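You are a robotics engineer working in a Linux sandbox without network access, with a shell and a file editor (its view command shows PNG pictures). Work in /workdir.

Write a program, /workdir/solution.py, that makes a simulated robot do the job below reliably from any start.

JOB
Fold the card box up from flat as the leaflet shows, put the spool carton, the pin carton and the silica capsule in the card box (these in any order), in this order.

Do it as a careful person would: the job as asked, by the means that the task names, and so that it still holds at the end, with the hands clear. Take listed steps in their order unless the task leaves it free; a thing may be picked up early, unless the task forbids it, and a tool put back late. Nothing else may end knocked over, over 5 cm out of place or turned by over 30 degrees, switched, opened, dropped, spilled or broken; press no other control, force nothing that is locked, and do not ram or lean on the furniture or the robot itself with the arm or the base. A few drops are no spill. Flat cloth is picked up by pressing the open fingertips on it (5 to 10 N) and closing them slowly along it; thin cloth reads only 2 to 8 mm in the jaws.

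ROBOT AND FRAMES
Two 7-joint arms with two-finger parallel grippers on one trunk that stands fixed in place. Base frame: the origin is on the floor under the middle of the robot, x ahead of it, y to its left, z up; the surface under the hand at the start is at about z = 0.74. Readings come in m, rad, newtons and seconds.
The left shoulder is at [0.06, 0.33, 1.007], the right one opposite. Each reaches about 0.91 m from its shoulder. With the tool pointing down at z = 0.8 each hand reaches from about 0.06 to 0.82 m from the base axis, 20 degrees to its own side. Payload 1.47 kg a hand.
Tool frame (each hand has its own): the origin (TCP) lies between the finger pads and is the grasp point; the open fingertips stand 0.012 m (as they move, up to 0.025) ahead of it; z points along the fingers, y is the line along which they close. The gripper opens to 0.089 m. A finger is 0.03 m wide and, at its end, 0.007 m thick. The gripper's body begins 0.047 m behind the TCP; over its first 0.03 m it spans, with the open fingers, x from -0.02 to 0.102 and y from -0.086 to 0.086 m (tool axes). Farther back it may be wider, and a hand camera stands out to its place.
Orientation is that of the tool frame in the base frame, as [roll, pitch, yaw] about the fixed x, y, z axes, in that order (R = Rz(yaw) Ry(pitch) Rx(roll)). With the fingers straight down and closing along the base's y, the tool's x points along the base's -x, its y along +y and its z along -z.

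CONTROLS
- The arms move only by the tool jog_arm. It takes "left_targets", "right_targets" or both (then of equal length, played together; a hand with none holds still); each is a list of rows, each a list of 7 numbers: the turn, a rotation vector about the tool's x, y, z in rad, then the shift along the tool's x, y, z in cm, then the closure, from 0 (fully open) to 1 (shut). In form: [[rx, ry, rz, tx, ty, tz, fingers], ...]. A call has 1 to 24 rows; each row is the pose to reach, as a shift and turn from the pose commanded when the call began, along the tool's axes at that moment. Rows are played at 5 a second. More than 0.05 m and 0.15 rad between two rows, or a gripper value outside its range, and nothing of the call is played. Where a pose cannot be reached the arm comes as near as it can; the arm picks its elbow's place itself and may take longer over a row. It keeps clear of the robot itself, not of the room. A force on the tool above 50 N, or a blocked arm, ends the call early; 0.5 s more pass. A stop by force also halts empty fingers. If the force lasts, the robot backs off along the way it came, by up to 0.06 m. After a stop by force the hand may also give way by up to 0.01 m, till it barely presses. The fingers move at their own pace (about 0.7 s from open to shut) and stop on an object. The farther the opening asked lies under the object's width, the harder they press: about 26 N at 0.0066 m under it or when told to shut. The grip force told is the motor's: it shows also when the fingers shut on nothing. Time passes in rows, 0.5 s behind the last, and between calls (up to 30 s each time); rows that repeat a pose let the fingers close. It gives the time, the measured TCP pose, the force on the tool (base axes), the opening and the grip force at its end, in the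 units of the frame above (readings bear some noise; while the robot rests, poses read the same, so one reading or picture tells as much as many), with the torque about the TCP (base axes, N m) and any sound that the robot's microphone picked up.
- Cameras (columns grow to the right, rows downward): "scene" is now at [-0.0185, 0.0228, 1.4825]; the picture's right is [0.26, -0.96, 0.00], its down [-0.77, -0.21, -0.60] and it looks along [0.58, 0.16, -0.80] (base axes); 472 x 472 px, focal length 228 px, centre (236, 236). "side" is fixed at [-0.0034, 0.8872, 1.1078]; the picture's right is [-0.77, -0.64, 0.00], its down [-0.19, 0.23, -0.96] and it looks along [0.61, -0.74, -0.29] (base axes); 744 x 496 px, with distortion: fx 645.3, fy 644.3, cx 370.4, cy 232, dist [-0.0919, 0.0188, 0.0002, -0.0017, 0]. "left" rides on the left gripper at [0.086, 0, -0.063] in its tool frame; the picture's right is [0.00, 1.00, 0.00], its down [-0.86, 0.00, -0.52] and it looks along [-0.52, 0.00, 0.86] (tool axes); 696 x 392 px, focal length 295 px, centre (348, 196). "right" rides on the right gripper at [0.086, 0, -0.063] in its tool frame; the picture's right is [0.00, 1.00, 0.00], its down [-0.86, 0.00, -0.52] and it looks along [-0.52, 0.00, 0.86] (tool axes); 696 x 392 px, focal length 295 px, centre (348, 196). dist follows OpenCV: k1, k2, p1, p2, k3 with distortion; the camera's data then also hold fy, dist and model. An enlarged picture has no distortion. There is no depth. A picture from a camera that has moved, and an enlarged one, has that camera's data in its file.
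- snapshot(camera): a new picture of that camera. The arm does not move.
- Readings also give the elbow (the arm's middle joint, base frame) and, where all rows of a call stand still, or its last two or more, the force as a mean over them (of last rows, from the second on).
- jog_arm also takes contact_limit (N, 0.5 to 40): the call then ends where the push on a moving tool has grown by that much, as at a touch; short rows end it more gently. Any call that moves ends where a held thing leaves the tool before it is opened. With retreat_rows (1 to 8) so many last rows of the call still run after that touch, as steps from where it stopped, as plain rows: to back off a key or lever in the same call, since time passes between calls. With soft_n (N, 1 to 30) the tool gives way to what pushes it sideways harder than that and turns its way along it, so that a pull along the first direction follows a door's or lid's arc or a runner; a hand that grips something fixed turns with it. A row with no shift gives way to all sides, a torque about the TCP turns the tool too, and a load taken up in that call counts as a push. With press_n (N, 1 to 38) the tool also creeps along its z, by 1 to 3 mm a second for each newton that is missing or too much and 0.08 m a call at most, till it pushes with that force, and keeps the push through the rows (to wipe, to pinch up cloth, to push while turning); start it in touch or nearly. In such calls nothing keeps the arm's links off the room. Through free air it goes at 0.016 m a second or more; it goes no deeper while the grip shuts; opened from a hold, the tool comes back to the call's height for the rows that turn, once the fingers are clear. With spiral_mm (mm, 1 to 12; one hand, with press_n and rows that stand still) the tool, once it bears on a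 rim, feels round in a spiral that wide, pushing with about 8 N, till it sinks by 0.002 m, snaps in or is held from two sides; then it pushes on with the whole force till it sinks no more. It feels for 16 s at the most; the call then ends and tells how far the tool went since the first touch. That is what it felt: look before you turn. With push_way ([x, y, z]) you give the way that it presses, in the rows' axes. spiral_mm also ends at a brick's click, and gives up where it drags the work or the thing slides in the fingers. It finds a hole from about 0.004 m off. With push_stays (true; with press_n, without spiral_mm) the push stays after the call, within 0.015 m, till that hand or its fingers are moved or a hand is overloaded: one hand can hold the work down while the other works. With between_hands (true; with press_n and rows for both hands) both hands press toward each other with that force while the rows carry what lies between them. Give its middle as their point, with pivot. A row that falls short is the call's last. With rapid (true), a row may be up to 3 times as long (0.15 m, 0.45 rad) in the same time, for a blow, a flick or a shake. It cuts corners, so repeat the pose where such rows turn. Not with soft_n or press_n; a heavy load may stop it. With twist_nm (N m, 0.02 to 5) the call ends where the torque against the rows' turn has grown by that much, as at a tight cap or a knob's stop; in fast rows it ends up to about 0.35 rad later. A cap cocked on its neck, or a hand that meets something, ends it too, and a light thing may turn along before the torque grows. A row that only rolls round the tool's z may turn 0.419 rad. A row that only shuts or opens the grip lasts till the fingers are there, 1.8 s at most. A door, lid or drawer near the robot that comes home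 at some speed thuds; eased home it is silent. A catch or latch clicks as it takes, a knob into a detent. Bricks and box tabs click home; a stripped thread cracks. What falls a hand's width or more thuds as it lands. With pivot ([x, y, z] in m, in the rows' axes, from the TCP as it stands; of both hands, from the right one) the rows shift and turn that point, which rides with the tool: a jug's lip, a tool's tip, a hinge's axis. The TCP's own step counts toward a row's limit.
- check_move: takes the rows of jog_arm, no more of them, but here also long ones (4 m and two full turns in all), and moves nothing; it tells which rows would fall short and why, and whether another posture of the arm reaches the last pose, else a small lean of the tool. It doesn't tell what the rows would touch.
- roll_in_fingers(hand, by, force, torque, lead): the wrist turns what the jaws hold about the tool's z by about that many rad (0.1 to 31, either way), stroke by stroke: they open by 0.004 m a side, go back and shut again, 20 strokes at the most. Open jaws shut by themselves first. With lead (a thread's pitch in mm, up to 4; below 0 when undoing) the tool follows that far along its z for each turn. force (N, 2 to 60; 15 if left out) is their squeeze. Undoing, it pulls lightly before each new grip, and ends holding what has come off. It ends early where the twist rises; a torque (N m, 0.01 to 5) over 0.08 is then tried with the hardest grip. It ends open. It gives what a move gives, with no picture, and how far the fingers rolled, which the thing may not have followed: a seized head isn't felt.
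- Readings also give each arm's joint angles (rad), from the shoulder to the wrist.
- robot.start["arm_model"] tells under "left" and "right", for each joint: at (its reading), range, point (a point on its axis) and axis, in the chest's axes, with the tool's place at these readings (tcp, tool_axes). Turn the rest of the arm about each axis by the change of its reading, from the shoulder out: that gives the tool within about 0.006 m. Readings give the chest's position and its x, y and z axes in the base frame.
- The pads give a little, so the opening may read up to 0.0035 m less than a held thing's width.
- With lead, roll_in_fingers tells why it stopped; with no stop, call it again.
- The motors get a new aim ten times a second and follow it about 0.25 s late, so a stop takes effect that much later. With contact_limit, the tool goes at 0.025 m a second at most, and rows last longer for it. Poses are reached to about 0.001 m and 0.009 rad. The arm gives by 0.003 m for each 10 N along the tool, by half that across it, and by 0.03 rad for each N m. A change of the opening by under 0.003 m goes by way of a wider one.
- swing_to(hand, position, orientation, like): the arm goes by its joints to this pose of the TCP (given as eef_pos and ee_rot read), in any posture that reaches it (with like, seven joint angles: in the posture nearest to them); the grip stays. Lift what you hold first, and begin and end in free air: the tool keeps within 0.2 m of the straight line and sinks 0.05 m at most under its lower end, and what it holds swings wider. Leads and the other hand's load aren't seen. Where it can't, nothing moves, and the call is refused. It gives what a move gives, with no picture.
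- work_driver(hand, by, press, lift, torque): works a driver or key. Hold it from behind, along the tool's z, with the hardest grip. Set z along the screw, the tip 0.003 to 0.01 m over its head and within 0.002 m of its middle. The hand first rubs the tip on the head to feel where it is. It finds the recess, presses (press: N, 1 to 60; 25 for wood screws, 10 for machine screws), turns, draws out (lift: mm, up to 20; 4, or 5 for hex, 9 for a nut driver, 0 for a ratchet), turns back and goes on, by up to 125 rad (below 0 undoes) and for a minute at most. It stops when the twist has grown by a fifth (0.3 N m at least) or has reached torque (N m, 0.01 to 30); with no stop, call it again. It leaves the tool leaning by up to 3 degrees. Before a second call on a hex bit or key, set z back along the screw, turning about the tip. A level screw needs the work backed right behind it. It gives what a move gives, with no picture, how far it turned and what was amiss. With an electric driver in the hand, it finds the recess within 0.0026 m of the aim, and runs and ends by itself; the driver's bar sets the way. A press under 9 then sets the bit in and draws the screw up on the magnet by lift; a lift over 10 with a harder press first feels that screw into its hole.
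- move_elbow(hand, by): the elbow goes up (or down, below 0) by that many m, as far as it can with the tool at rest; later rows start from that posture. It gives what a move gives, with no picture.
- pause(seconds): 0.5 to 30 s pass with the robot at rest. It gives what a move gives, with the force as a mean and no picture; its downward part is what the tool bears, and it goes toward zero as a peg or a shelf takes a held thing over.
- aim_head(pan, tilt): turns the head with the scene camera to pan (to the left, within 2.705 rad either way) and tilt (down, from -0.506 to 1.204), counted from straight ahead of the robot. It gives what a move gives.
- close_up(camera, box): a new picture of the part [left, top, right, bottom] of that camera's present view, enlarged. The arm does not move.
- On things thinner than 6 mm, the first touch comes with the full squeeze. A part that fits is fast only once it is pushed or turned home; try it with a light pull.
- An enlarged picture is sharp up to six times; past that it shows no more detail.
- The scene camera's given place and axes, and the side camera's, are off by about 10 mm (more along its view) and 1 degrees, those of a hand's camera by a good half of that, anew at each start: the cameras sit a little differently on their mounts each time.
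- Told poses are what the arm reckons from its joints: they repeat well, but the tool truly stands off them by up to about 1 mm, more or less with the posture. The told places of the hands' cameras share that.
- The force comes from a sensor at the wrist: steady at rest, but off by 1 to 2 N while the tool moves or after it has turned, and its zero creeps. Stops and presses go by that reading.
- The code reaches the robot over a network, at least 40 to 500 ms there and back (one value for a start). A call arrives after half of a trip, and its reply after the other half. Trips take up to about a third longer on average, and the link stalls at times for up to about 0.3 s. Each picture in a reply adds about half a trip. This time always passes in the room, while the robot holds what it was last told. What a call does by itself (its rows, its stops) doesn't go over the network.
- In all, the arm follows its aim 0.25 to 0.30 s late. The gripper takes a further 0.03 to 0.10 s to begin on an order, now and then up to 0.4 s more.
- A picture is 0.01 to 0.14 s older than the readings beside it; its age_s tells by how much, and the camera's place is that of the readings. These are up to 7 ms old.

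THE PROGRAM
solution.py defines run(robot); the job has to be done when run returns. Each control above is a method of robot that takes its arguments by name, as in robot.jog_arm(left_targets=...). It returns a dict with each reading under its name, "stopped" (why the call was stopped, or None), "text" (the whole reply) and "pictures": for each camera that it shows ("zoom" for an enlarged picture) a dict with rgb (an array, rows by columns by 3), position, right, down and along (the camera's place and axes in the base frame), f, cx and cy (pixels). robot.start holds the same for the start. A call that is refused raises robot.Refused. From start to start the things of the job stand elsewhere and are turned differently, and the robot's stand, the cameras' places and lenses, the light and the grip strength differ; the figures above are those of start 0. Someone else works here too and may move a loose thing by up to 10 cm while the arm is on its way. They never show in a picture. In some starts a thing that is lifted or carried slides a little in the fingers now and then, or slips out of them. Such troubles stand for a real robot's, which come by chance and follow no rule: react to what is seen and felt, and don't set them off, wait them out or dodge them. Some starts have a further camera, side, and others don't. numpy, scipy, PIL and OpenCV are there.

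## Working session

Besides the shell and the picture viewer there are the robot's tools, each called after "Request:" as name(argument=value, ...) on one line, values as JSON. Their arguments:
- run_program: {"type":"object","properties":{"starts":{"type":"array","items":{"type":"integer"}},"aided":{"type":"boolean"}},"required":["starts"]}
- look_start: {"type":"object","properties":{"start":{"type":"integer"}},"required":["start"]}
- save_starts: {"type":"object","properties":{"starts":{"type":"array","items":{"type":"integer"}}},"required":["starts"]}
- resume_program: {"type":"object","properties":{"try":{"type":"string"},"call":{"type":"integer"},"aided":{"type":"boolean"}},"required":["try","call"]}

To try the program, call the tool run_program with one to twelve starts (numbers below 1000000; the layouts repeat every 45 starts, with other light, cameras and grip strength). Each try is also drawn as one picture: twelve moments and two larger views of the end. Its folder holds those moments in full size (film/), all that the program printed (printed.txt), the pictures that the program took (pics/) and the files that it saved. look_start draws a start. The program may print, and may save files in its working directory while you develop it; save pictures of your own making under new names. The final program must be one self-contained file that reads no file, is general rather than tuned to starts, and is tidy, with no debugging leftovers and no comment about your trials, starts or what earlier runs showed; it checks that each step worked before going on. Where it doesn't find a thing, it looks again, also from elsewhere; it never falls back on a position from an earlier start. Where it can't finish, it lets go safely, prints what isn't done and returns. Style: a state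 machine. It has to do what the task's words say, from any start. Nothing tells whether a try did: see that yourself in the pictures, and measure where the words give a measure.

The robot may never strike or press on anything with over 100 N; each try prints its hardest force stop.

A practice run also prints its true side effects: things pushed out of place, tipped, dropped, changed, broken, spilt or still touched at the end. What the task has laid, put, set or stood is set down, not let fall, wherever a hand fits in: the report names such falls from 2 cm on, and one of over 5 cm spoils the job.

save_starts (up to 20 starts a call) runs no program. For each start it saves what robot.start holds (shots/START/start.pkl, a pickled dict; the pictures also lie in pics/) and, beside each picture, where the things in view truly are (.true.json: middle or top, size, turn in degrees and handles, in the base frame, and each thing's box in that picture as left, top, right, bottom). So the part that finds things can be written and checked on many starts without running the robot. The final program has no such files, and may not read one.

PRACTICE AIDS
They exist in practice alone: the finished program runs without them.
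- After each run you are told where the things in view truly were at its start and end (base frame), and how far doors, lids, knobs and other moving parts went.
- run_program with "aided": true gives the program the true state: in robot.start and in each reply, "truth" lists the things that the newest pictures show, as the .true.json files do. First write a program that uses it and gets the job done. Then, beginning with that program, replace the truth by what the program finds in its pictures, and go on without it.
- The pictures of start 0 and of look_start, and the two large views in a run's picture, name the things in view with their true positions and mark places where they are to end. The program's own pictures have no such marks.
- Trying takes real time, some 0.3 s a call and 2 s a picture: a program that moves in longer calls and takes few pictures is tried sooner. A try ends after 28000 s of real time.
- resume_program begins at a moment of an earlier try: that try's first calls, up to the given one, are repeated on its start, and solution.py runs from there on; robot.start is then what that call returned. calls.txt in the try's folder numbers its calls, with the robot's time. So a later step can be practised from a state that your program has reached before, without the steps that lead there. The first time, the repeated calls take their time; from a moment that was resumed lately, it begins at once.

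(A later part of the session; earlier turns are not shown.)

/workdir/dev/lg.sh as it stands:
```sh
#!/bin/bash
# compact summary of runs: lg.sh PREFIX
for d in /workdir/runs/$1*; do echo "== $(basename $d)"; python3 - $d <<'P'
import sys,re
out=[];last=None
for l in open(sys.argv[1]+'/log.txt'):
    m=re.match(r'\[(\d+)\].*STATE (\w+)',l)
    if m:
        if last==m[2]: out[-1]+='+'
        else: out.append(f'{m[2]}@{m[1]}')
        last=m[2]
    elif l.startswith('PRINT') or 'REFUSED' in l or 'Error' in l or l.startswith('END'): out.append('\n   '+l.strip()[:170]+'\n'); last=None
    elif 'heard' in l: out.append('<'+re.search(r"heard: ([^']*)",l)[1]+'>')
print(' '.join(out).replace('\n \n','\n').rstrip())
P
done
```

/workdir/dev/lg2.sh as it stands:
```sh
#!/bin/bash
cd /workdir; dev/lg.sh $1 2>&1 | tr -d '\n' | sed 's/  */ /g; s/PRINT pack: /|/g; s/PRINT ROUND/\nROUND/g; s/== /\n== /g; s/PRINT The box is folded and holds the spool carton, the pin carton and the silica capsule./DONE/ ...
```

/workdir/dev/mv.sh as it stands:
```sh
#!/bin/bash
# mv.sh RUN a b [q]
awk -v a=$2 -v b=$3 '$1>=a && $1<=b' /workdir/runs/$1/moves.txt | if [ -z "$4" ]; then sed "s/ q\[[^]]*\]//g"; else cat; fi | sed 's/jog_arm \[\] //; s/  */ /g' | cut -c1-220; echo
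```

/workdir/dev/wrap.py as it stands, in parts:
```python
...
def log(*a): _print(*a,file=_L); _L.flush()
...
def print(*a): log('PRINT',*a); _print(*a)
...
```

Request:
run_program(starts=[12410,14517,15017,15511,16003,16484,16972,17460], aided=false)

```text
start 12410: the program ran to its end; ended at 695 s after 392 calls; force stops 0; side effects: none; picture: runs/043_start12410/film.png
truly, at the start (base frame, m): card box middle [0.543, 0.066, 0.741], turned -119.0 degrees; spool carton middle [0.49, 0.382, 0.756], turned -178.0 degrees; card box inside top [0.547, 0.064, 0.743], turned -119.0 degrees; pin carton middle [0.588, -0.189, 0.756], turned -48.0 degrees; silica capsule middle [0.405, -0.203, 0.757], turned 53.0 degrees; card box front wall middle [0.457, 0.114, 0.741], turned to 0.0 degrees (shut 90.0, open 0.0); card box left front ear middle [0.524, 0.231, 0.741], turned to 0.0 degrees (shut 90.0, open 0.0); card box right inner wall middle [0.442, -0.117, 0.741], turned to 0.0 degrees (shut 90.0, open 0.0); card box right wall top middle [0.459, -0.087, 0.741], turned to 0.0 degrees (shut 90.0, open 0.0); card box right outer wall middle [0.476, -0.056, 0.741], turned to 0.0 degrees (shut 90.0, open 0.0); card box right back ear middle [0.563, -0.098, 0.741], turned to 0.0 degrees (shut 90.0, open 0.0); card box left outer wall middle [0.611, 0.189, 0.741], turned to 0.0 degrees (shut 90.0, open 0.0); card box right front ear middle [0.393, -0.005, 0.741], turned to 0.0 degrees (shut 90.0, open 0.0); card box left wall top middle [0.628, 0.219, 0.741], turned to 0.0 degrees (shut 90.0, open 0.0); card box left inner wall middle [0.645, 0.249, 0.741], turned to 0.0 degrees (shut 90.0, open 0.0); card box back wall middle [0.629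, 0.019, 0.741], turned to 0.0 degrees (shut 90.0, open 0.0)
truly, at the end (base frame, m): card box middle [0.411, 0.051, 0.741], turned 90.0 degrees; spool carton middle [0.411, 0.098, 0.759], turned 90.0 degrees; card box inside top [0.407, 0.051, 0.743], turned 90.0 degrees; pin carton middle [0.411, 0.004, 0.759], turned -89.0 degrees; silica capsule middle [0.41, 0.052, 0.76], turned 120.0 degrees; punch holder middle [0.456, 0.805, 0.76], turned -90.0 degrees; card box right wall top middle [0.41, 0.156, 0.804], turned to 91.6 degrees (shut 90.0, open 0.0); card box right back ear middle [0.372, 0.156, 0.773], turned to 89.6 degrees (shut 90.0, open 0.0); card box right outer wall middle [0.41, 0.16, 0.773], turned to 89.5 degrees (shut 90.0, open 0.0); card box right inner wall middle [0.41, 0.152, 0.773], turned to 87.7 degrees (shut 90.0, open 0.0); card box right front ear middle [0.448, 0.156, 0.773], turned to 89.6 degrees (shut 90.0, open 0.0)
truly, parts that move: card box front wall turns from 90 (shut) to 0 (open) degrees: 0 at the start, 0 to 151.8 on the way, 87.3 at the end; card box left front ear turns from 90 (shut) to 0 (open) degrees: 0 at the start, -47.5 to 154.6 on the way, 89.6 at the end; card box right inner wall turns from 90 (shut) to 0 (open) degrees: 0 at the start, 0 to 108.7 on the way, 87.7 at the end; card box right wall top turns from 90 (shut) to 0 (open) degrees: 0 at the start, 0 to 91.6 on the way, 91.6 at the end; card box right outer wall turns from 90 (shut) to 0 (open) degrees: 0 at the start, 0 to 90.4 on the way, 89.5 at the end; card box right back ear turns from 90 (shut) to 0 (open) degrees: 0 at the start, -49.9 to 150 on the way, 89.6 at the end; card box left outer wall turns from 90 (shut) to 0 (open) degrees: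 0 at the start, 0 to 90.4 on the way, 89.5 at the end; card box right front ear turns from 90 (shut) to 0 (open) degrees: 0 at the start, -47.5 to 155.7 on the way, 89.6 at the end
pack: the spool carton lies elsewhere now
The box is folded and holds the spool carton, the pin carton and the silica capsule.

start 14517: the program ran to its end; ended at 648 s after 348 calls; force stops 0; side effects: none; picture: runs/043_start14517/film.png
truly, at the start (base frame, m): card box middle [0.546, -0.023, 0.741], turned 70.0 degrees; spool carton middle [0.55, 0.313, 0.756], turned 26.0 degrees; card box inside top [0.542, -0.022, 0.743], turned 70.0 degrees; pin carton middle [0.634, -0.359, 0.756], turned -103.0 degrees; silica capsule middle [0.535, -0.364, 0.757], turned 120.0 degrees; card box left inner wall middle [0.475, -0.22, 0.741], turned to 0.0 degrees (shut 90.0, open 0.0); card box left wall top middle [0.487, -0.188, 0.741], turned to 0.0 degrees (shut 90.0, open 0.0); card box right back ear middle [0.501, 0.137, 0.741], turned to 0.0 degrees (shut 90.0, open 0.0); card box left back ear middle [0.409, -0.117, 0.741], turned to 0.0 degrees (shut 90.0, open 0.0); card box left outer wall middle [0.498, -0.155, 0.741], turned to 0.0 degrees (shut 90.0, open 0.0); card box back wall middle [0.454, 0.01, 0.741], turned to 0.0 degrees (shut 90.0, open 0.0); card box right outer wall middle [0.593, 0.109, 0.741], turned to 0.0 degrees (shut 90.0, open 0.0); card box right wall top middle [0.605, 0.141, 0.741], turned to 0.0 degrees (shut 90.0, open 0.0); card box left front ear middle [0.591, -0.183, 0.741], turned to 0.0 degrees (shut 90.0, open 0.0); card box right inner wall middle [0.617, 0.174, 0.741], turned to 0.0 degrees (shut 90.0, open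 0.0); card box right front ear middle [0.683, 0.071, 0.741], turned to 0.0 degrees (shut 90.0, open 0.0)
truly, at the end (base frame, m): card box middle [0.457, 0.0, 0.741], turned -91.0 degrees; spool carton middle [0.457, 0.047, 0.759], turned 89.0 degrees; card box inside top [0.461, 0.0, 0.743], turned -91.0 degrees; pin carton middle [0.457, -0.047, 0.759], turned -91.0 degrees; silica capsule middle [0.456, -0.001, 0.76], turned -142.0 degrees; stop post middle [0.506, 0.595, 0.786], turned -90.0 degrees; round punch middle [0.506, 0.655, 0.767], turned -90.0 degrees; punch holder middle [0.506, 0.655, 0.76], turned -90.0 degrees; top plate middle [0.686, 0.655, 0.751], turned -90.0 degrees
truly, parts that move: card box left inner wall turns from 90 (shut) to 0 (open) degrees: 0 at the start, 0 to 108.4 on the way, 87.7 at the end; card box left wall top turns from 90 (shut) to 0 (open) degrees: 0 at the start, 0 to 91.7 on the way, 91.6 at the end; card box right back ear turns from 90 (shut) to 0 (open) degrees: 0 at the start, -50 to 155.4 on the way, 89.6 at the end; card box left back ear turns from 90 (shut) to 0 (open) degrees: 0 at the start, -50 to 153.6 on the way, 89.6 at the end; card box left outer wall turns from 90 (shut) to 0 (open) degrees: 0 at the start, 0 to 90.4 on the way, 89.5 at the end; card box back wall turns from 90 (shut) to 0 (open) degrees: 0 at the start, 0 to 152.5 on the way, 87.5 at the end; card box right outer wall turns from 90 (shut) to 0 (open) degrees: 0 at the start, 0 to 90.4 on the way, 89.5 at the end; card box right wall top turns from 90 (shut) to 0 (open) degrees: 0 at the start, 0 to 91.7 on the way, 91.6 at the end
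The box is folded and holds the spool carton, the pin carton and the silica capsule.

start 15017: the program ran to its end; ended at 680 s after 381 calls; force stops 0; side effects: none; picture: runs/043_start15017/film.png
truly, at the start (base frame, m): card box middle [0.471, -0.13, 0.741], turned -142.0 degrees; spool carton middle [0.548, 0.305, 0.756], turned -52.0 degrees; card box inside top [0.474, -0.133, 0.743], turned -142.0 degrees; pin carton middle [0.379, -0.332, 0.756], turned -147.0 degrees; silica capsule middle [0.518, -0.379, 0.757], turned -89.0 degrees; card box left front ear middle [0.519, 0.029, 0.741], turned to 0.0 degrees (shut 90.0, open 0.0); card box front wall middle [0.411, -0.052, 0.741], turned to 0.0 degrees (shut 90.0, open 0.0); card box right back ear middle [0.424, -0.289, 0.741], turned to 0.0 degrees (shut 90.0, open 0.0); card box left outer wall middle [0.582, -0.044, 0.741], turned to 0.0 degrees (shut 90.0, open 0.0); card box left wall top middle [0.61, -0.023, 0.741], turned to 0.0 degrees (shut 90.0, open 0.0); card box left inner wall middle [0.637, -0.002, 0.741], turned to 0.0 degrees (shut 90.0, open 0.0); card box back wall middle [0.531, -0.207, 0.741], turned to 0.0 degrees (shut 90.0, open 0.0); card box right outer wall middle [0.36, -0.215, 0.741], turned to 0.0 degrees (shut 90.0, open 0.0); card box right wall top middle [0.333, -0.236, 0.741], turned to 0.0 degrees (shut 90.0, open 0.0); card box right inner wall middle [0.306, -0.257, 0.741], turned to 0.0 degrees (shut 90.0, open 0.0); card box right front ear middle [0.305, -0.135, 0.741], turned to 0.0 degrees (shut 90.0, open 0.0)
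truly, at the end (base frame, m): card box middle [0.366, 0.035, 0.741], turned 90.0 degrees; spool carton middle [0.367, 0.083, 0.759], turned -91.0 degrees; card box inside top [0.362, 0.035, 0.743], turned 90.0 degrees; pin carton middle [0.366, -0.013, 0.759], turned -91.0 degrees; silica capsule middle [0.366, 0.036, 0.76], turned 9.0 degrees; stop post middle [0.406, 0.645, 0.786], turned -90.0 degrees; round punch middle [0.406, 0.705, 0.767], turned -90.0 degrees; punch holder middle [0.406, 0.705, 0.76], turned -90.0 degrees; top plate middle [0.586, 0.705, 0.751], turned -90.0 degrees; card box right wall top middle [0.366, 0.141, 0.804], turned to 91.5 degrees (shut 90.0, open 0.0); card box right outer wall middle [0.366, 0.144, 0.773], turned to 89.5 degrees (shut 90.0, open 0.0); card box right back ear middle [0.329, 0.141, 0.773], turned to 89.6 degrees (shut 90.0, open 0.0); card box right inner wall middle [0.366, 0.137, 0.773], turned to 87.9 degrees (shut 90.0, open 0.0); card box right front ear middle [0.404, 0.14, 0.773], turned to 89.6 degrees (shut 90.0, open 0.0)
truly, parts that move: card box left front ear turns from 90 (shut) to 0 (open) degrees: 0 at the start, -64.2 to 154.8 on the way, 89.6 at the end; card box front wall turns from 90 (shut) to 0 (open) degrees: 0 at the start, 0 to 156.7 on the way, 87.3 at the end; card box right back ear turns from 90 (shut) to 0 (open) degrees: 0 at the start, -64 to 149.3 on the way, 89.6 at the end; card box left outer wall turns from 90 (shut) to 0 (open) degrees: 0 at the start, 0 to 90.4 on the way, 89.5 at the end; card box left wall top turns from 90 (shut) to 0 (open) degrees: 0 at the start, 0 to 91.2 on the way, 91.1 at the end; card box left inner wall turns from 90 (shut) to 0 (open) degrees: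 0 at the start, 0 to 110.1 on the way, 88.3 at the end; card box back wall turns from 90 (shut) to 0 (open) degrees: 0 at the start, 0 to 156.7 on the way, 87.8 at the end; card box right outer wall turns from 90 (shut) to 0 (open) degrees: 0 at the start, 0 to 90.4 on the way, 89.5 at the end
fold_wall: an arm was held up (stopped in row 2 (right hand): the arm was blocked (arm near the robot's body); the commanded pose is now the measured one)
The box is folded and holds the spool carton, the pin carton and the silica capsule.

start 15511: the program ran to its end; ended at 745 s after 383 calls; force stops 0; side effects: none; picture: runs/043_start15511/film.png
truly, at the start (base frame, m): card box middle [0.438, -0.131, 0.741], turned 135.0 degrees; spool carton middle [0.52, 0.276, 0.756], turned -46.0 degrees; card box inside top [0.435, -0.134, 0.743], turned 135.0 degrees; pin carton middle [0.639, -0.349, 0.756], turned 158.0 degrees; silica capsule middle [0.402, -0.393, 0.757], turned -68.0 degrees; card box left back ear middle [0.465, -0.295, 0.741], turned to 0.0 degrees (shut 90.0, open 0.0); card box front wall middle [0.508, -0.061, 0.741], turned to 0.0 degrees (shut 90.0, open 0.0); card box left outer wall middle [0.537, -0.23, 0.741], turned to 0.0 degrees (shut 90.0, open 0.0); card box left wall top middle [0.562, -0.254, 0.741], turned to 0.0 degrees (shut 90.0, open 0.0); card box left inner wall middle [0.586, -0.279, 0.741], turned to 0.0 degrees (shut 90.0, open 0.0); card box right front ear middle [0.411, 0.033, 0.741], turned to 0.0 degrees (shut 90.0, open 0.0); card box back wall middle [0.369, -0.2, 0.741], turned to 0.0 degrees (shut 90.0, open 0.0); card box left front ear middle [0.602, -0.158, 0.741], turned to 0.0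 degrees (shut 90.0, open 0.0); leaflet middle [0.808, 0.098, 0.873], turned -82.0 degrees; card box right outer wall middle [0.339, -0.032, 0.741], turned to 0.0 degrees (shut 90.0, open 0.0); card box right wall top middle [0.314, -0.007, 0.741], turned to 0.0 degrees (shut 90.0, open 0.0)
truly, at the end (base frame, m): card box middle [0.355, 0.045, 0.741], turned -88.0 degrees; spool carton middle [0.355, 0.091, 0.759], turned -88.0 degrees; card box inside top [0.359, 0.045, 0.743], turned -88.0 degrees; pin carton middle [0.358, -0.003, 0.759], turned 92.0 degrees; silica capsule middle [0.354, 0.045, 0.76], turned 33.0 degrees; stop post middle [0.406, 0.645, 0.786], turned -90.0 degrees; round punch middle [0.406, 0.705, 0.767], turned -90.0 degrees; punch holder middle [0.406, 0.705, 0.76], turned -90.0 degrees; top plate middle [0.586, 0.705, 0.751], turned -90.0 degrees; card box left wall top middle [0.352, 0.15, 0.804], turned to 90.5 degrees (shut 90.0, open 0.0); card box left outer wall middle [0.352, 0.153, 0.773], turned to 89.5 degrees (shut 90.0, open 0.0); card box left front ear middle [0.315, 0.148, 0.773], turned to 89.6 degrees (shut 90.0, open 0.0); card box left back ear middle [0.39, 0.151, 0.773], turned to 89.6 degrees (shut 90.0, open 0.0); card box left inner wall middle [0.352, 0.146, 0.773], turned to 88.8 degrees (shut 90.0, open 0.0)
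truly, parts that move: card box left back ear turns from 90 (shut) to 0 (open) degrees: 0 at the start, -76.1 to 154.8 on the way, 89.6 at the end; card box front wall turns from 90 (shut) to 0 (open) degrees: 0 at the start, 0 to 156.2 on the way, 88 at the end; card box left outer wall turns from 90 (shut) to 0 (open) degrees: 0 at the start, 0 to 90.4 on the way, 89.5 at the end; card box left wall top turns from 90 (shut) to 0 (open) degrees: 0 at the start, 0 to 90.5 on the way, 90.5 at the end; card box left inner wall turns from 90 (shut) to 0 (open) degrees: 0 at the start, 0 to 111 on the way, 88.8 at the end; card box right front ear turns from 90 (shut) to 0 (open) degrees: 0 at the start, -62.4 to 152.3 on the way, 89.6 at the end; card box back wall turns from 90 (shut) to 0 (open) degrees: 0 at the start, 0 to 160.4 on the way, 87.9 at the end; card box left front ear turns from 90 (shut) to 0 (open) degrees: 0 at the start, -62.4 to 151.6 on the way, 89.6 at the end
fold_wall: an arm was held up (out of reach)
The box is folded and holds the spool carton, the pin carton and the silica capsule.

start 16003: the program ran to its end; ended at 716 s after 389 calls; force stops 0; side effects: none; picture: runs/043_start16003/film.png
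truly, at the start (base frame, m): card box middle [0.58, 0.054, 0.741], turned -139.0 degrees; spool carton middle [0.549, 0.4, 0.756], turned -146.0 degrees; card box inside top [0.582, 0.051, 0.743], turned -139.0 degrees; pin carton middle [0.461, -0.341, 0.756], turned 46.0 degrees; silica capsule middle [0.485, -0.236, 0.757], turned -47.0 degrees; card box front wall middle [0.515, 0.128, 0.741], turned to 0.0 degrees (shut 90.0, open 0.0); card box right back ear middle [0.541, -0.107, 0.741], turned to 0.0 degrees (shut 90.0, open 0.0); card box left front ear middle [0.618, 0.216, 0.741], turned to 0.0 degrees (shut 90.0, open 0.0); card box right front ear middle [0.414, 0.039, 0.741], turned to 0.0 degrees (shut 90.0, open 0.0); card box right inner wall middle [0.422, -0.083, 0.741], turned to 0.0 degrees (shut 90.0, open 0.0); card box right wall top middle [0.448, -0.06, 0.741], turned to 0.0 degrees (shut 90.0, open 0.0); card box left outer wall middle [0.685, 0.146, 0.741], turned to 0.0 degrees (shut 90.0, open 0.0); card box right outer wall middle [0.474, -0.038, 0.741], turned to 0.0 degrees (shut 90.0, open 0.0); card box left wall top middle [0.711, 0.169, 0.741], turned to 0.0 degrees (shut 90.0, open 0.0); card box back wall middle [0.644, -0.02, 0.741], turned to 0.0 degrees (shut 90.0, open 0.0); card box left inner wall middle [0.737, 0.192, 0.741], turned to 0.0 degrees (shut 90.0, open 0.0)
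truly, at the end (base frame, m): card box middle [0.47, 0.038, 0.741], turned 88.0 degrees; spool carton middle [0.472, 0.086, 0.759], turned -92.0 degrees; card box inside top [0.466, 0.039, 0.743], turned 88.0 degrees; pin carton middle [0.469, -0.009, 0.759], turned 88.0 degrees; silica capsule middle [0.472, 0.038, 0.76], turned 40.0 degrees; stop post middle [0.506, 0.695, 0.786], turned -90.0 degrees; punch holder middle [0.506, 0.755, 0.76], turned -90.0 degrees; card box right wall top middle [0.473, 0.144, 0.804], turned to 91.2 degrees (shut 90.0, open 0.0); card box right back ear middle [0.436, 0.145, 0.773], turned to 89.6 degrees (shut 90.0, open 0.0); card box right outer wall middle [0.473, 0.147, 0.773], turned to 89.5 degrees (shut 90.0, open 0.0)
truly, parts that move: card box front wall turns from 90 (shut) to 0 (open) degrees: 0 at the start, 0 to 154.2 on the way, 87.6 at the end; card box right back ear turns from 90 (shut) to 0 (open) degrees: 0 at the start, -55.3 to 148.2 on the way, 89.6 at the end; card box left front ear turns from 90 (shut) to 0 (open) degrees: 0 at the start, -55.8 to 156.5 on the way, 89.6 at the end; card box right front ear turns from 90 (shut) to 0 (open) degrees: 0 at the start, -55.8 to 156.8 on the way, 89.6 at the end; card box right inner wall turns from 90 (shut) to 0 (open) degrees: 0 at the start, 0 to 108.6 on the way, 88.1 at the end; card box right wall top turns from 90 (shut) to 0 (open) degrees: 0 at the start, 0 to 91.3 on the way, 91.2 at the end; card box left outer wall turns from 90 (shut) to 0 (open) degrees: 0 at the start, 0 to 90.4 on the way, 89.5 at the end; card box right outer wall turns from 90 (shut) to 0 (open) degrees: 0 at the start, 0 to 90.4 on the way, 89.5 at the end
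The box is folded and holds the spool carton, the pin carton and the silica capsule.

start 16484: the program ran to its end; ended at 707 s after 366 calls; force stops 0; side effects: none; picture: runs/043_start16484/film.png
truly, at the start (base frame, m): card box middle [0.619, 0.15, 0.741], turned 133.0 degrees; spool carton middle [0.743, 0.445, 0.756], turned 21.0 degrees; card box inside top [0.616, 0.147, 0.743], turned 133.0 degrees; pin carton middle [0.543, -0.243, 0.756], turned -51.0 degrees; silica capsule middle [0.637, -0.185, 0.757], turned 140.0 degrees; card box right back ear middle [0.457, 0.183, 0.741], turned to 0.0 degrees (shut 90.0, open 0.0); card box right wall top middle [0.5, 0.278, 0.741], turned to 0.0 degrees (shut 90.0, open 0.0); card box right outer wall middle [0.524, 0.253, 0.741], turned to 0.0 degrees (shut 90.0, open 0.0); card box right inner wall middle [0.477, 0.303, 0.741], turned to 0.0 degrees (shut 90.0, open 0.0); card box back wall middle [0.547, 0.083, 0.741], turned to 0.0 degrees (shut 90.0, open 0.0); card box right front ear middle [0.599, 0.315, 0.741], turned to 0.0 degrees (shut 90.0, open 0.0); card box left back ear middle [0.64, -0.015, 0.741], turned to 0.0 degrees (shut 90.0, open 0.0); card box front wall middle [0.691, 0.217, 0.741], turned to 0.0 degrees (shut 90.0, open 0.0); card box left outer wall middle [0.714, 0.047, 0.741], turned to 0.0 degrees (shut 90.0, open 0.0); card box left wall top middle [0.738, 0.022, 0.741], turned to 0.0 degrees (shut 90.0, open 0.0); card box left inner wall middle [0.761, -0.004, 0.741], turned to 0.0 degrees (shut 90.0, open 0.0)
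truly, at the end (base frame, m): card box middle [0.523, 0.085, 0.741], turned -90.0 degrees; spool carton middle [0.525, 0.133, 0.759], turned 90.0 degrees; card box inside top [0.527, 0.085, 0.743], turned -90.0 degrees; pin carton middle [0.524, 0.037, 0.759], turned -90.0 degrees; silica capsule middle [0.524, 0.083, 0.76], turned -140.0 degrees; stop post middle [0.556, 0.645, 0.786], turned -90.0 degrees; round punch middle [0.556, 0.705, 0.767], turned -90.0 degrees; punch holder middle [0.556, 0.705, 0.76], turned -90.0 degrees; card box left front ear middle [0.485, 0.19, 0.773], turned to 89.6 degrees (shut 90.0, open 0.0); card box left wall top middle [0.523, 0.19, 0.804], turned to 91.7 degrees (shut 90.0, open 0.0); card box left outer wall middle [0.523, 0.193, 0.773], turned to 89.5 degrees (shut 90.0, open 0.0); card box left inner wall middle [0.523, 0.186, 0.773], turned to 87.7 degrees (shut 90.0, open 0.0)
truly, parts that move: card box right back ear turns from 90 (shut) to 0 (open) degrees: 0 at the start, -50.6 to 157.4 on the way, 89.6 at the end; card box right wall top turns from 90 (shut) to 0 (open) degrees: 0 at the start, 0 to 91.2 on the way, 91.1 at the end; card box right outer wall turns from 90 (shut) to 0 (open) degrees: 0 at the start, 0 to 90.4 on the way, 89.5 at the end; card box right inner wall turns from 90 (shut) to 0 (open) degrees: 0 at the start, 0 to 109.6 on the way, 88.3 at the end; card box back wall turns from 90 (shut) to 0 (open) degrees: 0 at the start, 0 to 152.7 on the way, 87.2 at the end; card box right front ear turns from 90 (shut) to 0 (open) degrees: 0 at the start, -52.4 to 149.1 on the way, 89.6 at the end; card box left back ear turns from 90 (shut) to 0 (open) degrees: 0 at the start, -50.6 to 156.9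 on the way, 89.6 at the end; card box front wall turns from 90 (shut) to 0 (open) degrees: 0 at the start, 0 to 153.2 on the way, 88 at the end
The box is folded and holds the spool carton, the pin carton and the silica capsule.

start 16972: the program ran to its end; ended at 750 s after 366 calls; force stops 0; side effects: none; picture: runs/043_start16972/film.png
truly, at the start (base frame, m): card box middle [0.546, 0.221, 0.741], turned 54.0 degrees; spool carton middle [0.503, 0.499, 0.756], turned -104.0 degrees; card box inside top [0.543, 0.223, 0.743], turned 54.0 degrees; pin carton middle [0.606, -0.137, 0.756], turned 155.0 degrees; silica capsule middle [0.721, -0.084, 0.757], turned 108.0 degrees; card box right back ear middle [0.546, 0.387, 0.741], turned to 0.0 degrees (shut 90.0, open 0.0); card box back wall middle [0.466, 0.278, 0.741], turned to 0.0 degrees (shut 90.0, open 0.0); card box right outer wall middle [0.628, 0.335, 0.741], turned to 0.0 degrees (shut 90.0, open 0.0); card box left inner wall middle [0.424, 0.051, 0.741], turned to 0.0 degrees (shut 90.0, open 0.0); card box right wall top middle [0.648, 0.363, 0.741], turned to 0.0 degrees (shut 90.0, open 0.0); card box left wall top middle [0.444, 0.079, 0.741], turned to 0.0 degrees (shut 90.0, open 0.0); card box right inner wall middle [0.668, 0.391, 0.741], turned to 0.0 degrees (shut 90.0, open 0.0); card box left front ear middle [0.546, 0.055, 0.741], turned to 0.0 degrees (shut 90.0, open 0.0); card box left outer wall middle [0.464, 0.107, 0.741], turned to 0.0 degrees (shut 90.0, open 0.0); card box left back ear middle [0.389, 0.168, 0.741], turned to 0.0 degrees (shut 90.0, open 0.0); card box right front ear middle [0.703, 0.274, 0.741], turned to 0.0 degrees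 (shut 90.0, open 0.0)
truly, at the end (base frame, m): card box middle [0.471, 0.067, 0.741], turned -88.0 degrees; spool carton middle [0.47, 0.114, 0.759], turned -88.0 degrees; card box inside top [0.475, 0.067, 0.743], turned -88.0 degrees; pin carton middle [0.472, 0.02, 0.759], turned 92.0 degrees; silica capsule middle [0.472, 0.066, 0.76], turned -179.0 degrees; stop post middle [0.506, 0.745, 0.786], turned -90.0 degrees; punch holder middle [0.506, 0.805, 0.76], turned -90.0 degrees; card box left wall top middle [0.468, 0.172, 0.804], turned to 91.5 degrees (shut 90.0, open 0.0); card box left front ear middle [0.43, 0.171, 0.773], turned to 89.6 degrees (shut 90.0, open 0.0); card box left outer wall middle [0.468, 0.175, 0.773], turned to 89.5 degrees (shut 90.0, open 0.0); card box left inner wall middle [0.468, 0.168, 0.773], turned to 87.9 degrees (shut 90.0, open 0.0); card box left back ear middle [0.506, 0.173, 0.773], turned to 89.6 degrees (shut 90.0, open 0.0)
truly, parts that move: card box right back ear turns from 90 (shut) to 0 (open) degrees: 0 at the start, -47.5 to 155.6 on the way, 89.6 at the end; card box back wall turns from 90 (shut) to 0 (open) degrees: 0 at the start, 0 to 151.8 on the way, 87.3 at the end; card box right outer wall turns from 90 (shut) to 0 (open) degrees: 0 at the start, 0 to 90.4 on the way, 89.5 at the end; card box left inner wall turns from 90 (shut) to 0 (open) degrees: 0 at the start, 0 to 108.5 on the way, 87.9 at the end; card box right wall top turns from 90 (shut) to 0 (open) degrees: 0 at the start, 0 to 90.9 on the way, 90.7 at the end; card box left wall top turns from 90 (shut) to 0 (open) degrees: 0 at the start, 0 to 91.5 on the way, 91.5 at the end; card box right inner wall turns from 90 (shut)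 to 0 (open) degrees: 0 at the start, 0 to 110.3 on the way, 88.6 at the end; card box left front ear turns from 90 (shut) to 0 (open) degrees: 0 at the start, -46.4 to 149 on the way, 89.6 at the end
The box is folded and holds the spool carton, the pin carton and the silica capsule.

start 17460: the program ran to its end; ended at 833 s after 419 calls; force stops 0; side effects: none; picture: runs/043_start17460/film.png
truly, at the start (base frame, m): card box middle [0.618, 0.18, 0.741], turned -58.0 degrees; spool carton middle [0.52, 0.528, 0.756], turned 51.0 degrees; card box inside top [0.621, 0.182, 0.743], turned -58.0 degrees; pin carton middle [0.483, -0.183, 0.756], turned 60.0 degrees; silica capsule middle [0.524, 0.003, 0.757], turned -169.0 degrees; card box left front ear middle [0.464, 0.243, 0.741], turned to 0.0 degrees (shut 90.0, open 0.0); card box left inner wall middle [0.506, 0.358, 0.741], turned to 0.0 degrees (shut 90.0, open 0.0); card box left wall top middle [0.525, 0.328, 0.741], turned to 0.0 degrees (shut 90.0, open 0.0); card box front wall middle [0.534, 0.128, 0.741], turned to 0.0 degrees (shut 90.0, open 0.0); card box right front ear middle [0.607, 0.015, 0.741], turned to 0.0 degrees (shut 90.0, open 0.0); card box left outer wall middle [0.543, 0.299, 0.741], turned to 0.0 degrees (shut 90.0, open 0.0); card box left back ear middle [0.628, 0.346, 0.741], turned to 0.0 degrees (shut 90.0, open 0.0); card box right outer wall middle [0.692, 0.062, 0.741], turned to 0.0 degrees (shut 90.0, open 0.0)
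truly, at the end (base frame, m): card box middle [0.461, 0.067, 0.741], turned 92.0 degrees; spool carton middle [0.459, 0.112, 0.759], turned 92.0 degrees; card box inside top [0.457, 0.067, 0.743], turned 92.0 degrees; pin carton middle [0.463, 0.018, 0.759], turned 91.0 degrees; silica capsule middle [0.46, 0.067, 0.76], turned -110.0 degrees; stop post middle [0.506, 0.745, 0.786], turned -90.0 degrees; round punch middle [0.506, 0.805, 0.767], turned -90.0 degrees; punch holder middle [0.506, 0.805, 0.76], turned -90.0 degrees; card box right wall top middle [0.458, 0.172, 0.804], turned to 92.1 degrees (shut 90.0, open 0.0); card box right back ear middle [0.42, 0.171, 0.773], turned to 89.6 degrees (shut 90.0, open 0.0); card box right outer wall middle [0.458, 0.176, 0.773], turned to 89.5 degrees (shut 90.0, open 0.0); card box right inner wall middle [0.458, 0.168, 0.773], turned to 87.2 degrees (shut 90.0, open 0.0); card box right front ear middle [0.496, 0.173, 0.773], turned to 89.6 degrees (shut 90.0, open 0.0)
truly, parts that move: card box left front ear turns from 90 (shut) to 0 (open) degrees: 0 at the start, -51.2 to 153.7 on the way, 89.6 at the end; card box left inner wall turns from 90 (shut) to 0 (open) degrees: 0 at the start, 0 to 109 on the way, 88.4 at the end; card box left wall top turns from 90 (shut) to 0 (open) degrees: 0 at the start, 0 to 91.1 on the way, 90.9 at the end; card box front wall turns from 90 (shut) to 0 (open) degrees: 0 at the start, 0 to 152.8 on the way, 87.5 at the end; card box right front ear turns from 90 (shut) to 0 (open) degrees: 0 at the start, -51.2 to 155.3 on the way, 89.6 at the end; card box left outer wall turns from 90 (shut) to 0 (open) degrees: 0 at the start, 0 to 90.4 on the way, 89.5 at the end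; card box left back ear turns from 90 (shut) to 0 (open) degrees: 0 at the start, -43.2 to 150.2 on the way, 89.6 at the end; card box right outer wall turns from 90 (shut) to 0 (open) degrees: 0 at the start, 0 to 90.4 on the way, 89.5 at the end
make_room: the right hand lost what it held
make_room: the right hand lost what it held
The box is folded and holds the spool carton, the pin carton and the silica capsule.
```

```bash
cd /workdir; dev/lg2.sh 043 | sed 's/fold_wall@[0-9]* make_room@[0-9]* turn_box@[0-9]*+ fold_wall@[0-9]* make_room@[0-9]* fold_ear@[0-9]*++++ raise_end@[0-9]*++ /../'; python3 dev/slides.py 043 2>/dev/null | sed 's/z0 *[-0-9.]*//g; s/  */ /g'
```

```text
== 043_start12410survey@0 make_room@27++ slide@65++ ..roll_end@253 <click, click>+ <click, click>+ pack@311 |spool lies elsewhere now pack@326+++ check@388 DONE END 392 694.5 real 563
== 043_start14517survey@0 make_room@27 slide@31++ ..roll_end@219 <click, click>+ <click, click>+ pack@278+++ check@344 DONE END 348 648.0 real 536
== 043_start15017survey@0 make_room@27+ slide@48+++ fold_wall@72 make_room@93 turn_box@98+ fold_wall@111 PRINT fold_wall: an arm was held up (stopped in row 2 (right hand): arm was blocked (arm near robot's body); commanded pose is now measured one) fold_wall@121 make_room@139 fold_ear@144++++ raise_end@221++ roll_end@254 <click, click>+ <click, click>+ pack@311+++ check@377 DONE END 381 680.4 real 558
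== 043_start15511survey@0 make_room@27+ slide@48++ fold_wall@66 PRINT fold_wall: an arm was held up (out of reach) ..roll_end@255 <click, click>+ <click, click>+ pack@313+++ check@379 DONE END 383 744.6 real 633
== 043_start16003survey@0 make_room@27++ slide@65+++ ..roll_end@261 <click, click>+ <click, click>+ pack@319+++ check@385 DONE END 389 716.1 real 592
== 043_start16484survey@0 make_room@27+ slide@48++ ..roll_end@237 <click, click>+ <click, click>+ pack@296+++ check@362 DONE END 366 706.7 real 560
== 043_start16972survey@0 make_room@27+ slide@48++ ..roll_end@237 <click, click>+ <click, click>+ pack@296+++ check@362 DONE END 366 749.4 real 603
== 043_start17460survey@0 make_room@27+ PRINT make_room: right hand lost what it held make_room@59 PRINT make_room: right hand lost what it held make_room@74+ slide@95+++ ..roll_end@290 <click, click>+ <click, click>+ pack@349+++ check@415 DONE END 419 832.8 real 662
043_start12410
 l way(-202, -3) follow 0.73 N 5.3 | r way( -59, -40) follow 0.84 N 8.0 
 l way( -51, -6) follow 0.76 N 5.7 | r way( -3, -9) follow 0.82 N 7.0 
043_start14517
 l way(-134, 29) follow 0.72 N 5.2 | r way( -32, 13) follow 0.93 N 9.2 
 l way( -35, -2) follow 0.71 N 4.6 | r way( 1, -5) follow 0.59 N 8.7 
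043_start15017
 l way(-139, 150) follow 0.89 N 13.9 | r way( -1, 54) follow 1.08 N 11.6 
 l way(-112, 74) follow 0.78 N 6.3 | r way( 9, 50) follow 0.90 N 8.7 
 l way( -26, 3) follow 0.79 N 6.5 | r way( 1, 1) follow 1.85 N 11.1 
043_start15511
 l way( 29, 198) follow 0.81 N 6.6 | r way(-155, 117) follow 0.74 N 7.3 
 l way( 19, 53) follow 0.83 N 8.3 | r way( -61, 45) follow 0.74 N 9.0 
043_start16003
 l way(-197, 24) follow 0.79 N 14.0 | r way( -5, -70) follow 0.69 N 10.8 
 l way( -70, -15) follow 0.73 N 6.7 | r way( 11, -26) follow 0.74 N 9.3 
 l way( -16, -1) follow 0.68 N 6.7 | r way( 5, -1) follow 0.63 N 9.3 
043_start16484
 l way( -5, -28) follow 0.92 N 6.0 | r way(-174,-102) follow 0.84 N 14.0 
 l way( 5, -9) follow 0.32 N 6.3 | r way( -48, -13) follow 0.88 N 14.9 
043_start16972
 l way(-155,-131) follow 0.75 N 5.8 | r way( 6,-181) follow 0.87 N 12.6 
 l way( -60, -20) follow 0.73 N 6.7 | r way( 13, -26) follow 0.89 N 9.5 
043_start17460
 l way( -58, -69) follow 0.88 N 8.0 | r way(-172,-110) follow 0.87 N 12.7 
 l way( -24, -36) follow 0.92 N 6.8 | r way( -82, -40) follow 0.79 N 5.7 
 l way( 1, -2) follow -0.03 N 8.3 | r way( -18, -2) follow 0.81 N 8.5 
```

```bash
cd /workdir && cp dev/main.py dev/main_v6.py; grep -B6 -A3 "PRINT fold_wall" runs/043_start15017/log.txt | cut -c1-260; awk '$1>=76&&$1<=83 || $1>=115&&$1<=131' runs/043_start15017/moves.txt | sed 's/  */ /g; s/jog_arm \[\]//' | cut -c1-210; grep -B4 -A1 "PRINT fold_wall" runs/043_start15511/log.txt | cut -c1-360;  awk '$1>=70&&$1<=89' runs/043_start15511/moves.txt | sed 's/  */ /g; s/jog_arm \[\]//' | cut -c1-210
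```

```text
  [103] obs [0.0, 0.4] 0.3s (0.368,0.034,-0.2) Wf=92 Elf=-35 Erf=-33
[109] t=186 STATE turn_box clicks 0
  [111] obs [0.6] 0.2s (0.369,0.033,0.0) Wb=88 Elb=-35 Erb=-35
[111] t=188 STATE fold_wall clicks 0
  [114] obs [1.5, 0.7] 0.3s (0.369,0.033,0.0) Wb=88 Elb=-35 Erb=-35
   ![117] jog_arm ["stopped in row 2 (right hand): the arm was blocked (arm near the robot's body); the commanded pose is now the measured one"]
PRINT fold_wall: an arm was held up (stopped in row 2 (right hand): the arm was blocked (arm near the robot's body); the commanded pose is now the measured one)
[121] t=206 STATE fold_wall clicks 0
  [124] obs [1.6, 0.5] 0.3s (0.369,0.033,0.0) Wb=88 Elb=-35 Erb=-35
  [139] obs [1.6, 0.3] 0.4s (0.367,0.036,0.2) Wf=93 Wb=88 Elf=-35 Elb=-35 Erf=-35 Erb=-35
76 120.9 swing_to l [0.3888 0.0309 0.9402] F[ 0.2 -0.3 -0.2] w0.0000 q[ 0.7 -0.1 0.1 2.2 0. 1. 0.7]
79 123.6 swing_to l [0.3813 0.051 0.9213] F[ 0. -0.5 -0.1] w0.0000 q[ 0.5 -0.2 0.1 2.5 0.5 0.7 1.8]
80 126.3 swing_to r [0.2028 0.0093 0.8586] F[ 0.5 0.7 -0.2] w0.0000 q[ 0.7 -0.4 0.7 3. 0.4 0. 1.1]
81 130.0  l [0.3811 0.0514 0.7715] F[ 0.2 -0.8 1. ] w0.0000 q[0.6 0.2 0.1 2.5 1. 0.3 1.3] | r [0.203 0.0095 0.7984] F[ 0.3 0.3 -0.1] w0.0000 q[-0.3 -0.4 1.4 2.9 -0.7 -0.3 2. ]
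82 132.4  l [0.3805 0.0519 0.7706] F[-0.6 -2.9 22.7] w0.0000 q[0.6 0.2 0.1 2.5 1.1 0.3 1.3]
83 133.4  l [0.3804 0.052 0.7706] F[-0.3 -4.1 25.9] w0.0000 q[0.6 0.2 0.1 2.5 1.1 0.3 1.3]
115 193.6 swing_to l [0.3813 0.0536 0.9215] F[-0.2 -0.1 -0.2] w0.0299 q[ 0.5 -0.2 0.1 2.5 0.5 0.7 1.8]
116 196.2 swing_to r [0.2025 0.0107 0.8582] F[0.4 0.3 0.2] w0.0000 q[ 0.7 -0.4 0.7 3. 0.4 0. 1.1]
117 198.4  l [0.3808 0.0533 0.8962] F[-0.1 -0.5 -0.3] w0.0000 q[ 0.6 -0.2 0.1 2.5 0.5 0.6 1.8] | r [0.2024 0.011 0.829 ] F[ 0.5 0.2 -0.1] w0.0000 q[ 0.5 -0.3 0.9 3. 0.4 -0.1 1.1]
118 199.6  r [0.2026 0.0111 0.9095] F[ 0.3 0.4 -0.2] w0.0000 q[ 0.7 -0.6 0.6 2.9 0.5 0.3 1. ]
119 202.2 swing_to r [ 0.3292 -0.5204 0.9797] F[ 0.4 -0.2 0.3] w0.0000 q[-0.6 -0.5 -0. 2.5 -0. 1.2 -0.6]
120 203.0  l [0.3805 0.0532 0.91 ] F[ 0.1 -0.3 -0.5] w0.0000 q[ 0.5 -0.2 0.1 2.5 0.5 0.7 1.8]
121 206.5 swing_to l [0.3297 0.5205 0.9806] F[ 0.1 -0.4 -0.5] w0.0000 q[-0.6 -0.5 -0. 2.5 -0. 1.2 -0.6]
122 209.6 swing_to l [0.3889 0.0332 0.9401] F[ 0.4 -0.3 -0.5] w0.0000 q[ 0.7 -0.1 0.1 2.2 0. 1. 0.7]
125 212.3 swing_to l [0.3812 0.0537 0.9215] F[-0.3 -0.7 -0.5] w0.0000 q[ 0.6 -0.2 0. 2.5 0.5 0.7 1.8]
126 215.0 swing_to r [0.2021 0.0107 0.8586] F[ 0.3 0. -0.6] w0.0000 q[ 0.7 -0.4 0.7 3. 0.5 0. 1. ]
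127 218.7  l [0.3807 0.0541 0.7712] F[0. 0.1 0.1] w0.0000 q[0.6 0.2 0.1 2.5 1. 0.3 1.3] | r [0.2024 0.0109 0.7983] F[ 0.5 0.3 -0.1] w0.0000 q[-0.3 -0.4 1.4 2.9 -0.7 -0.3 2. ]
128 221.1  l [0.3803 0.0543 0.7707] F[-0.3 -3.8 21.8] w0.0000 q[0.6 0.2 0.1 2.5 1. 0.3 1.3]
129 222.3  l [0.3802 0.0543 0.7707] F[-0.1 -3. 25.9] w0.0000 q[0.6 0.2 0.1 2.5 1. 0.3 1.3]
130 227.7  r [0.2866 0.009 0.8112] F[-3.7 -0.3 1.1] w0.0000 q[-0.7 0.2 1.6 2.8 -0.2 -0.1 1.1]
131 230.5  r [0.3261 0.0088 0.7865] F[-8. 2.8 20.9] w0.0000 q[-0.1 0.3 0.9 2.7 -0.2 -0.2 0.9]
  [66] obs [0.0] 0.2s (0.374,0.034,2.8) 
[66] t=110 STATE fold_wall clicks 0
  [72] obs [0.8, 0.0] 0.4s (0.374,0.033,2.9) 
   ![82] jog_arm ["right hand out of reach, approached as far as the arm can: row 1 (row 1: the arm can't take that pose from this posture; short by 0.006 m and 0.0 rad)"]
PRINT fold_wall: an arm was held up (out of reach)
[86] t=164 STATE fold_wall clicks 0
70 118.1 swing_to l [0.3935 0.0345 0.9397] F[ 0.1 0.1 -0.1] w0.0000 q[ 0.6 -0. 0.1 2.2 0. 1. 0.7]
73 122.1 swing_to l [0.3851 0.0538 0.921 ] F[ 0. 0.3 -0.1] w0.0000 q[ 0.5 -0.2 0.1 2.5 0.5 0.7 1.9]
74 124.4 swing_to r [0.2096 0.0017 0.858 ] F[-0.2 0.7 -2.8] w0.0000 q[ 0.6 -0.4 0.8 2.9 0.9 0.1 0.6]
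75 127.0  l [0.3847 0.0533 0.7711] F[0.1 0.4 0.4] w0.0000 q[0.6 0.2 0.1 2.5 1. 0.3 1.4] | r [0.2093 0.0021 0.799 ] F[-0.5 0.8 -3. ] w0.0000 q[ 0.9 0. 0.5 3. 0.7 -0.4 0.8]
76 129.5  l [0.3842 0.0538 0.7706] F[-0.2 -3.3 22. ] w0.0000 q[0.6 0.2 0.1 2.5 1.1 0.3 1.3]
77 130.8  l [0.3841 0.054 0.7704] F[-0.1 -2.6 26.1] w0.0000 q[0.6 0.2 0.1 2.5 1.1 0.3 1.3]
78 137.8  r [0.2923 0.0057 0.8109] F[-5. 2. -2.2] w0.0000 q[ 2.4 -0.2 -1.6 2.8 -0.3 -0. 1. ]
79 140.7  r [0.3325 0.0065 0.7868] F[-8.7 2.9 19.1] w0.0000 q[ 2.9 -0.3 -2.2 2.7 -0.2 -0.1 0.9]
80 148.4 pause l [0.3842 0.0541 0.7704] F[ 0.3 -2.3 25.4] w0.0000 q[0.6 0.2 0.1 2.5 1.1 0.3 1.3] | r [0.3346 0.0051 0.7823] F[-2.8 4.9 6.3] w0.0000 q[ 3. -0.3 -2.2 2.7 -0.2 -0.1 0.9]
81 150.9  r [0.2675 0.0044 0.8043] F[-0.7 0.6 -2.6] w0.0000 q[ 2.3 0. -1.4 2.9 -0.3 -0.3 1.3]
82 153.0  r [0.2676 0.0045 0.8257] F[-0.5 0.7 -2.5] w0.0000 q[ 1.5 -0.1 -0.3 2.8 0.9 -0.1 0.3]
83 154.9  r [0.2677 0.0037 0.9102] F[-0.6 0.9 -2.7] w0.0000 q[ 0.7 -0.5 0.5 2.8 0.6 0.3 0.6]
84 158.0 swing_to r [ 0.3307 -0.5195 0.9802] F[ 0. 0. -0.5] w0.0000 q[-0.6 -0.5 -0. 2.5 -0. 1.2 -0.6]
85 160.0  l [0.3775 0.0592 0.9098] F[-0.1 0.1 -0.1] w0.0000 q[ 0.6 -0.2 0. 2.5 0.5 0.7 1.8]
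86 163.7 swing_to l [0.3295 0.5204 0.9805] F[-0.2 0. -0.2] w0.0000 q[-0.6 -0.5 -0. 2.5 -0. 1.2 -0.6]
87 167.1 swing_to l [0.3938 0.0344 0.9396] F[-0.2 0. -0.3] w0.0000 q[ 0.6 -0. 0.1 2.2 0. 1. 0.7]
```

```bash
cd /workdir && sed -n '/^\[43\]/,/STATE slide/p' runs/043_start17460/log.txt | grep -E "pin|jog|PRINT" | cut -c1-130; dev/mv.sh 043_start17460 53 57 | cut -c1-120; dev/mv.sh 043_start17460 68 72 | cut -c1-120;  grep -E "^ +\[(34|45|46)\]|!\[40" runs/041_start11415/log.txt | cut -c1-130
```

```text
  [47] item pin carton [ 0.4823 -0.185   0.756 ] yaw -30 slope 0 up 1.00 
  [51] item pin carton [ 0.4809 -0.1823  0.756 ] yaw -30 slope 0 up 1.00 
   ![57] jog_arm ['stopped in row 8 (right hand): the held thing left the tool; the commanded pose is now the measured one']
PRINT make_room: the right hand lost what it held
  [62] item pin carton [ 0.4821 -0.187   0.756 ] yaw -28 slope 0 up 1.00 
  [66] item pin carton [ 0.4806 -0.185   0.756 ] yaw -29 slope 0 up 1.00 
   ![72] jog_arm ['stopped in row 9 (right hand): the held thing left the tool; the commanded pose is now the measured one']
PRINT make_room: the right hand lost what it held
  [77] item pin carton [ 0.5072 -0.2099  0.756 ] yaw -20 slope 0 up 1.00 
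  [81] item pin carton [ 0.5058 -0.2075  0.756 ] yaw -21 slope 0 up 1.00 
   ![88] jog_arm ['stopped in row 17 (right hand): touch']
  [94] item pin carton [ 0.5819 -0.2669  0.756 ] yaw 9 slope 0 up 1.00 
54 91.3 jog_arm ['contact_limit'] r [ 0.4808 -0.1824 0.7775] F[ 0.2 -0.1 0.1] w0.0600
55 93.1 r [ 0.4808 -0.1823 0.7778] F[0.2 0.2 0. ] w0.0320
56 94.9 r [ 0.4808 -0.1823 0.7778] F[0.3 0.2 0. ] w0.0320
57 97.4 r [ 0.553 -0.2411 0.8208] F[2. 0. 0.3] w0.0000

69 112.4 jog_arm ['contact_limit'] r [ 0.4801 -0.1846 0.7775] F[0.2 0. 0.2] w0.0600
70 114.5 r [ 0.4803 -0.1844 0.7779] F[0.4 0.3 0. ] w0.0323
71 116.4 r [ 0.4803 -0.1844 0.778 ] F[0.5 0.3 0.2] w0.0320
72 119.2 r [ 0.5781 -0.2679 0.82 ] F[0.5 0.1 0. ] w0.0000

  [34] item pin carton [ 0.5306 -0.2225  0.756 ] yaw -61 slope 0 up 1.00 
   ![40] jog_arm ['stopped in row 8 (right hand): the held thing left the tool; the commanded pose is now the measured one']
  [45] item pin carton [ 0.5296 -0.224   0.756 ] yaw -58 slope 0 up 1.00 
  [46] item silica capsule [ 0.6959 -0.2076  0.757 ] yaw 80 slope 0 up 1.00 
```

```bash
cd /workdir && cat > dev/j4.py <<'E'
import glob,re,sys,numpy as np
for d in sorted(sum((glob.glob(f'runs/{p}*') for p in sys.argv[1:]),[])):
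    try: L=open(d+'/log.txt').read(); M=open(d+'/moves.txt').read().splitlines()
    except: continue
    t=re.search(r'table (\S+) \S+ spot (\S+)',L)
    if not t or float(t[1])>0.3: continue
    st=[(int(m[1]),m[2]) for m in re.finditer(r'\[(\d+)\].*STATE (\w+)',L)]
    B={}
    for l in M:
        n=int(l.split()[0]); s=[x for a,x in st if a<n][-1]
        for m in re.finditer(r'([lr]) \[[^]]*\] F\[[^]]*\] w\S+ q\[([^]]*)\]',l):
            q=float(m[2].split()[3]); B[m[1],s]=max(B.get((m[1],s),0),q)
    print(d[5:],t[1][:5],t[2][:5],*[f'{h}:{s}={q}' for (h,s),q in B.items() if q>=2.7])
E
python3 dev/j4.py 03 04
```

```text
030_start32 0.277 0.031 r:make_room=2.8 l:slide=2.7 r:fold_wall=3.0 l:fold_ear=2.9 r:fold_ear=2.8 l:raise_end=2.8 r:raise_end=2.7 r:roll_end=2.7 l:roll_end=2.8
035_start31 0.276 0.040 r:fold_wall=2.9 l:fold_ear=3.0 r:fold_ear=2.8 l:raise_end=2.9 r:raise_end=2.7 r:roll_end=2.7 l:roll_end=2.8 r:pack=2.7
036_start31 0.276 0.040 r:fold_wall=3.0 l:fold_ear=3.0 r:fold_ear=2.8 l:raise_end=2.9 r:raise_end=2.7 r:roll_end=2.7 l:roll_end=2.8 r:pack=2.8 l:pack=2.9
041_start11913 0.278 0.050 r:make_room=2.8 l:make_room=2.8 r:fold_wall=2.9 l:fold_ear=3.0 r:fold_ear=2.7 l:raise_end=2.9 r:raise_end=2.7 r:roll_end=2.7 l:roll_end=2.8
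043_start15017 0.276 0.031 r:make_room=2.8 l:slide=2.7 r:slide=2.7 r:fold_wall=3.0 l:fold_ear=2.9 r:fold_ear=2.8 l:raise_end=2.8 r:raise_end=2.7 r:roll_end=2.7 l:roll_end=2.8
043_start15511 0.276 0.040 r:fold_wall=3.0 l:fold_ear=3.0 r:fold_ear=2.8 l:raise_end=2.8 r:raise_end=2.7 r:roll_end=2.7 l:roll_end=2.8 r:pack=2.7
```

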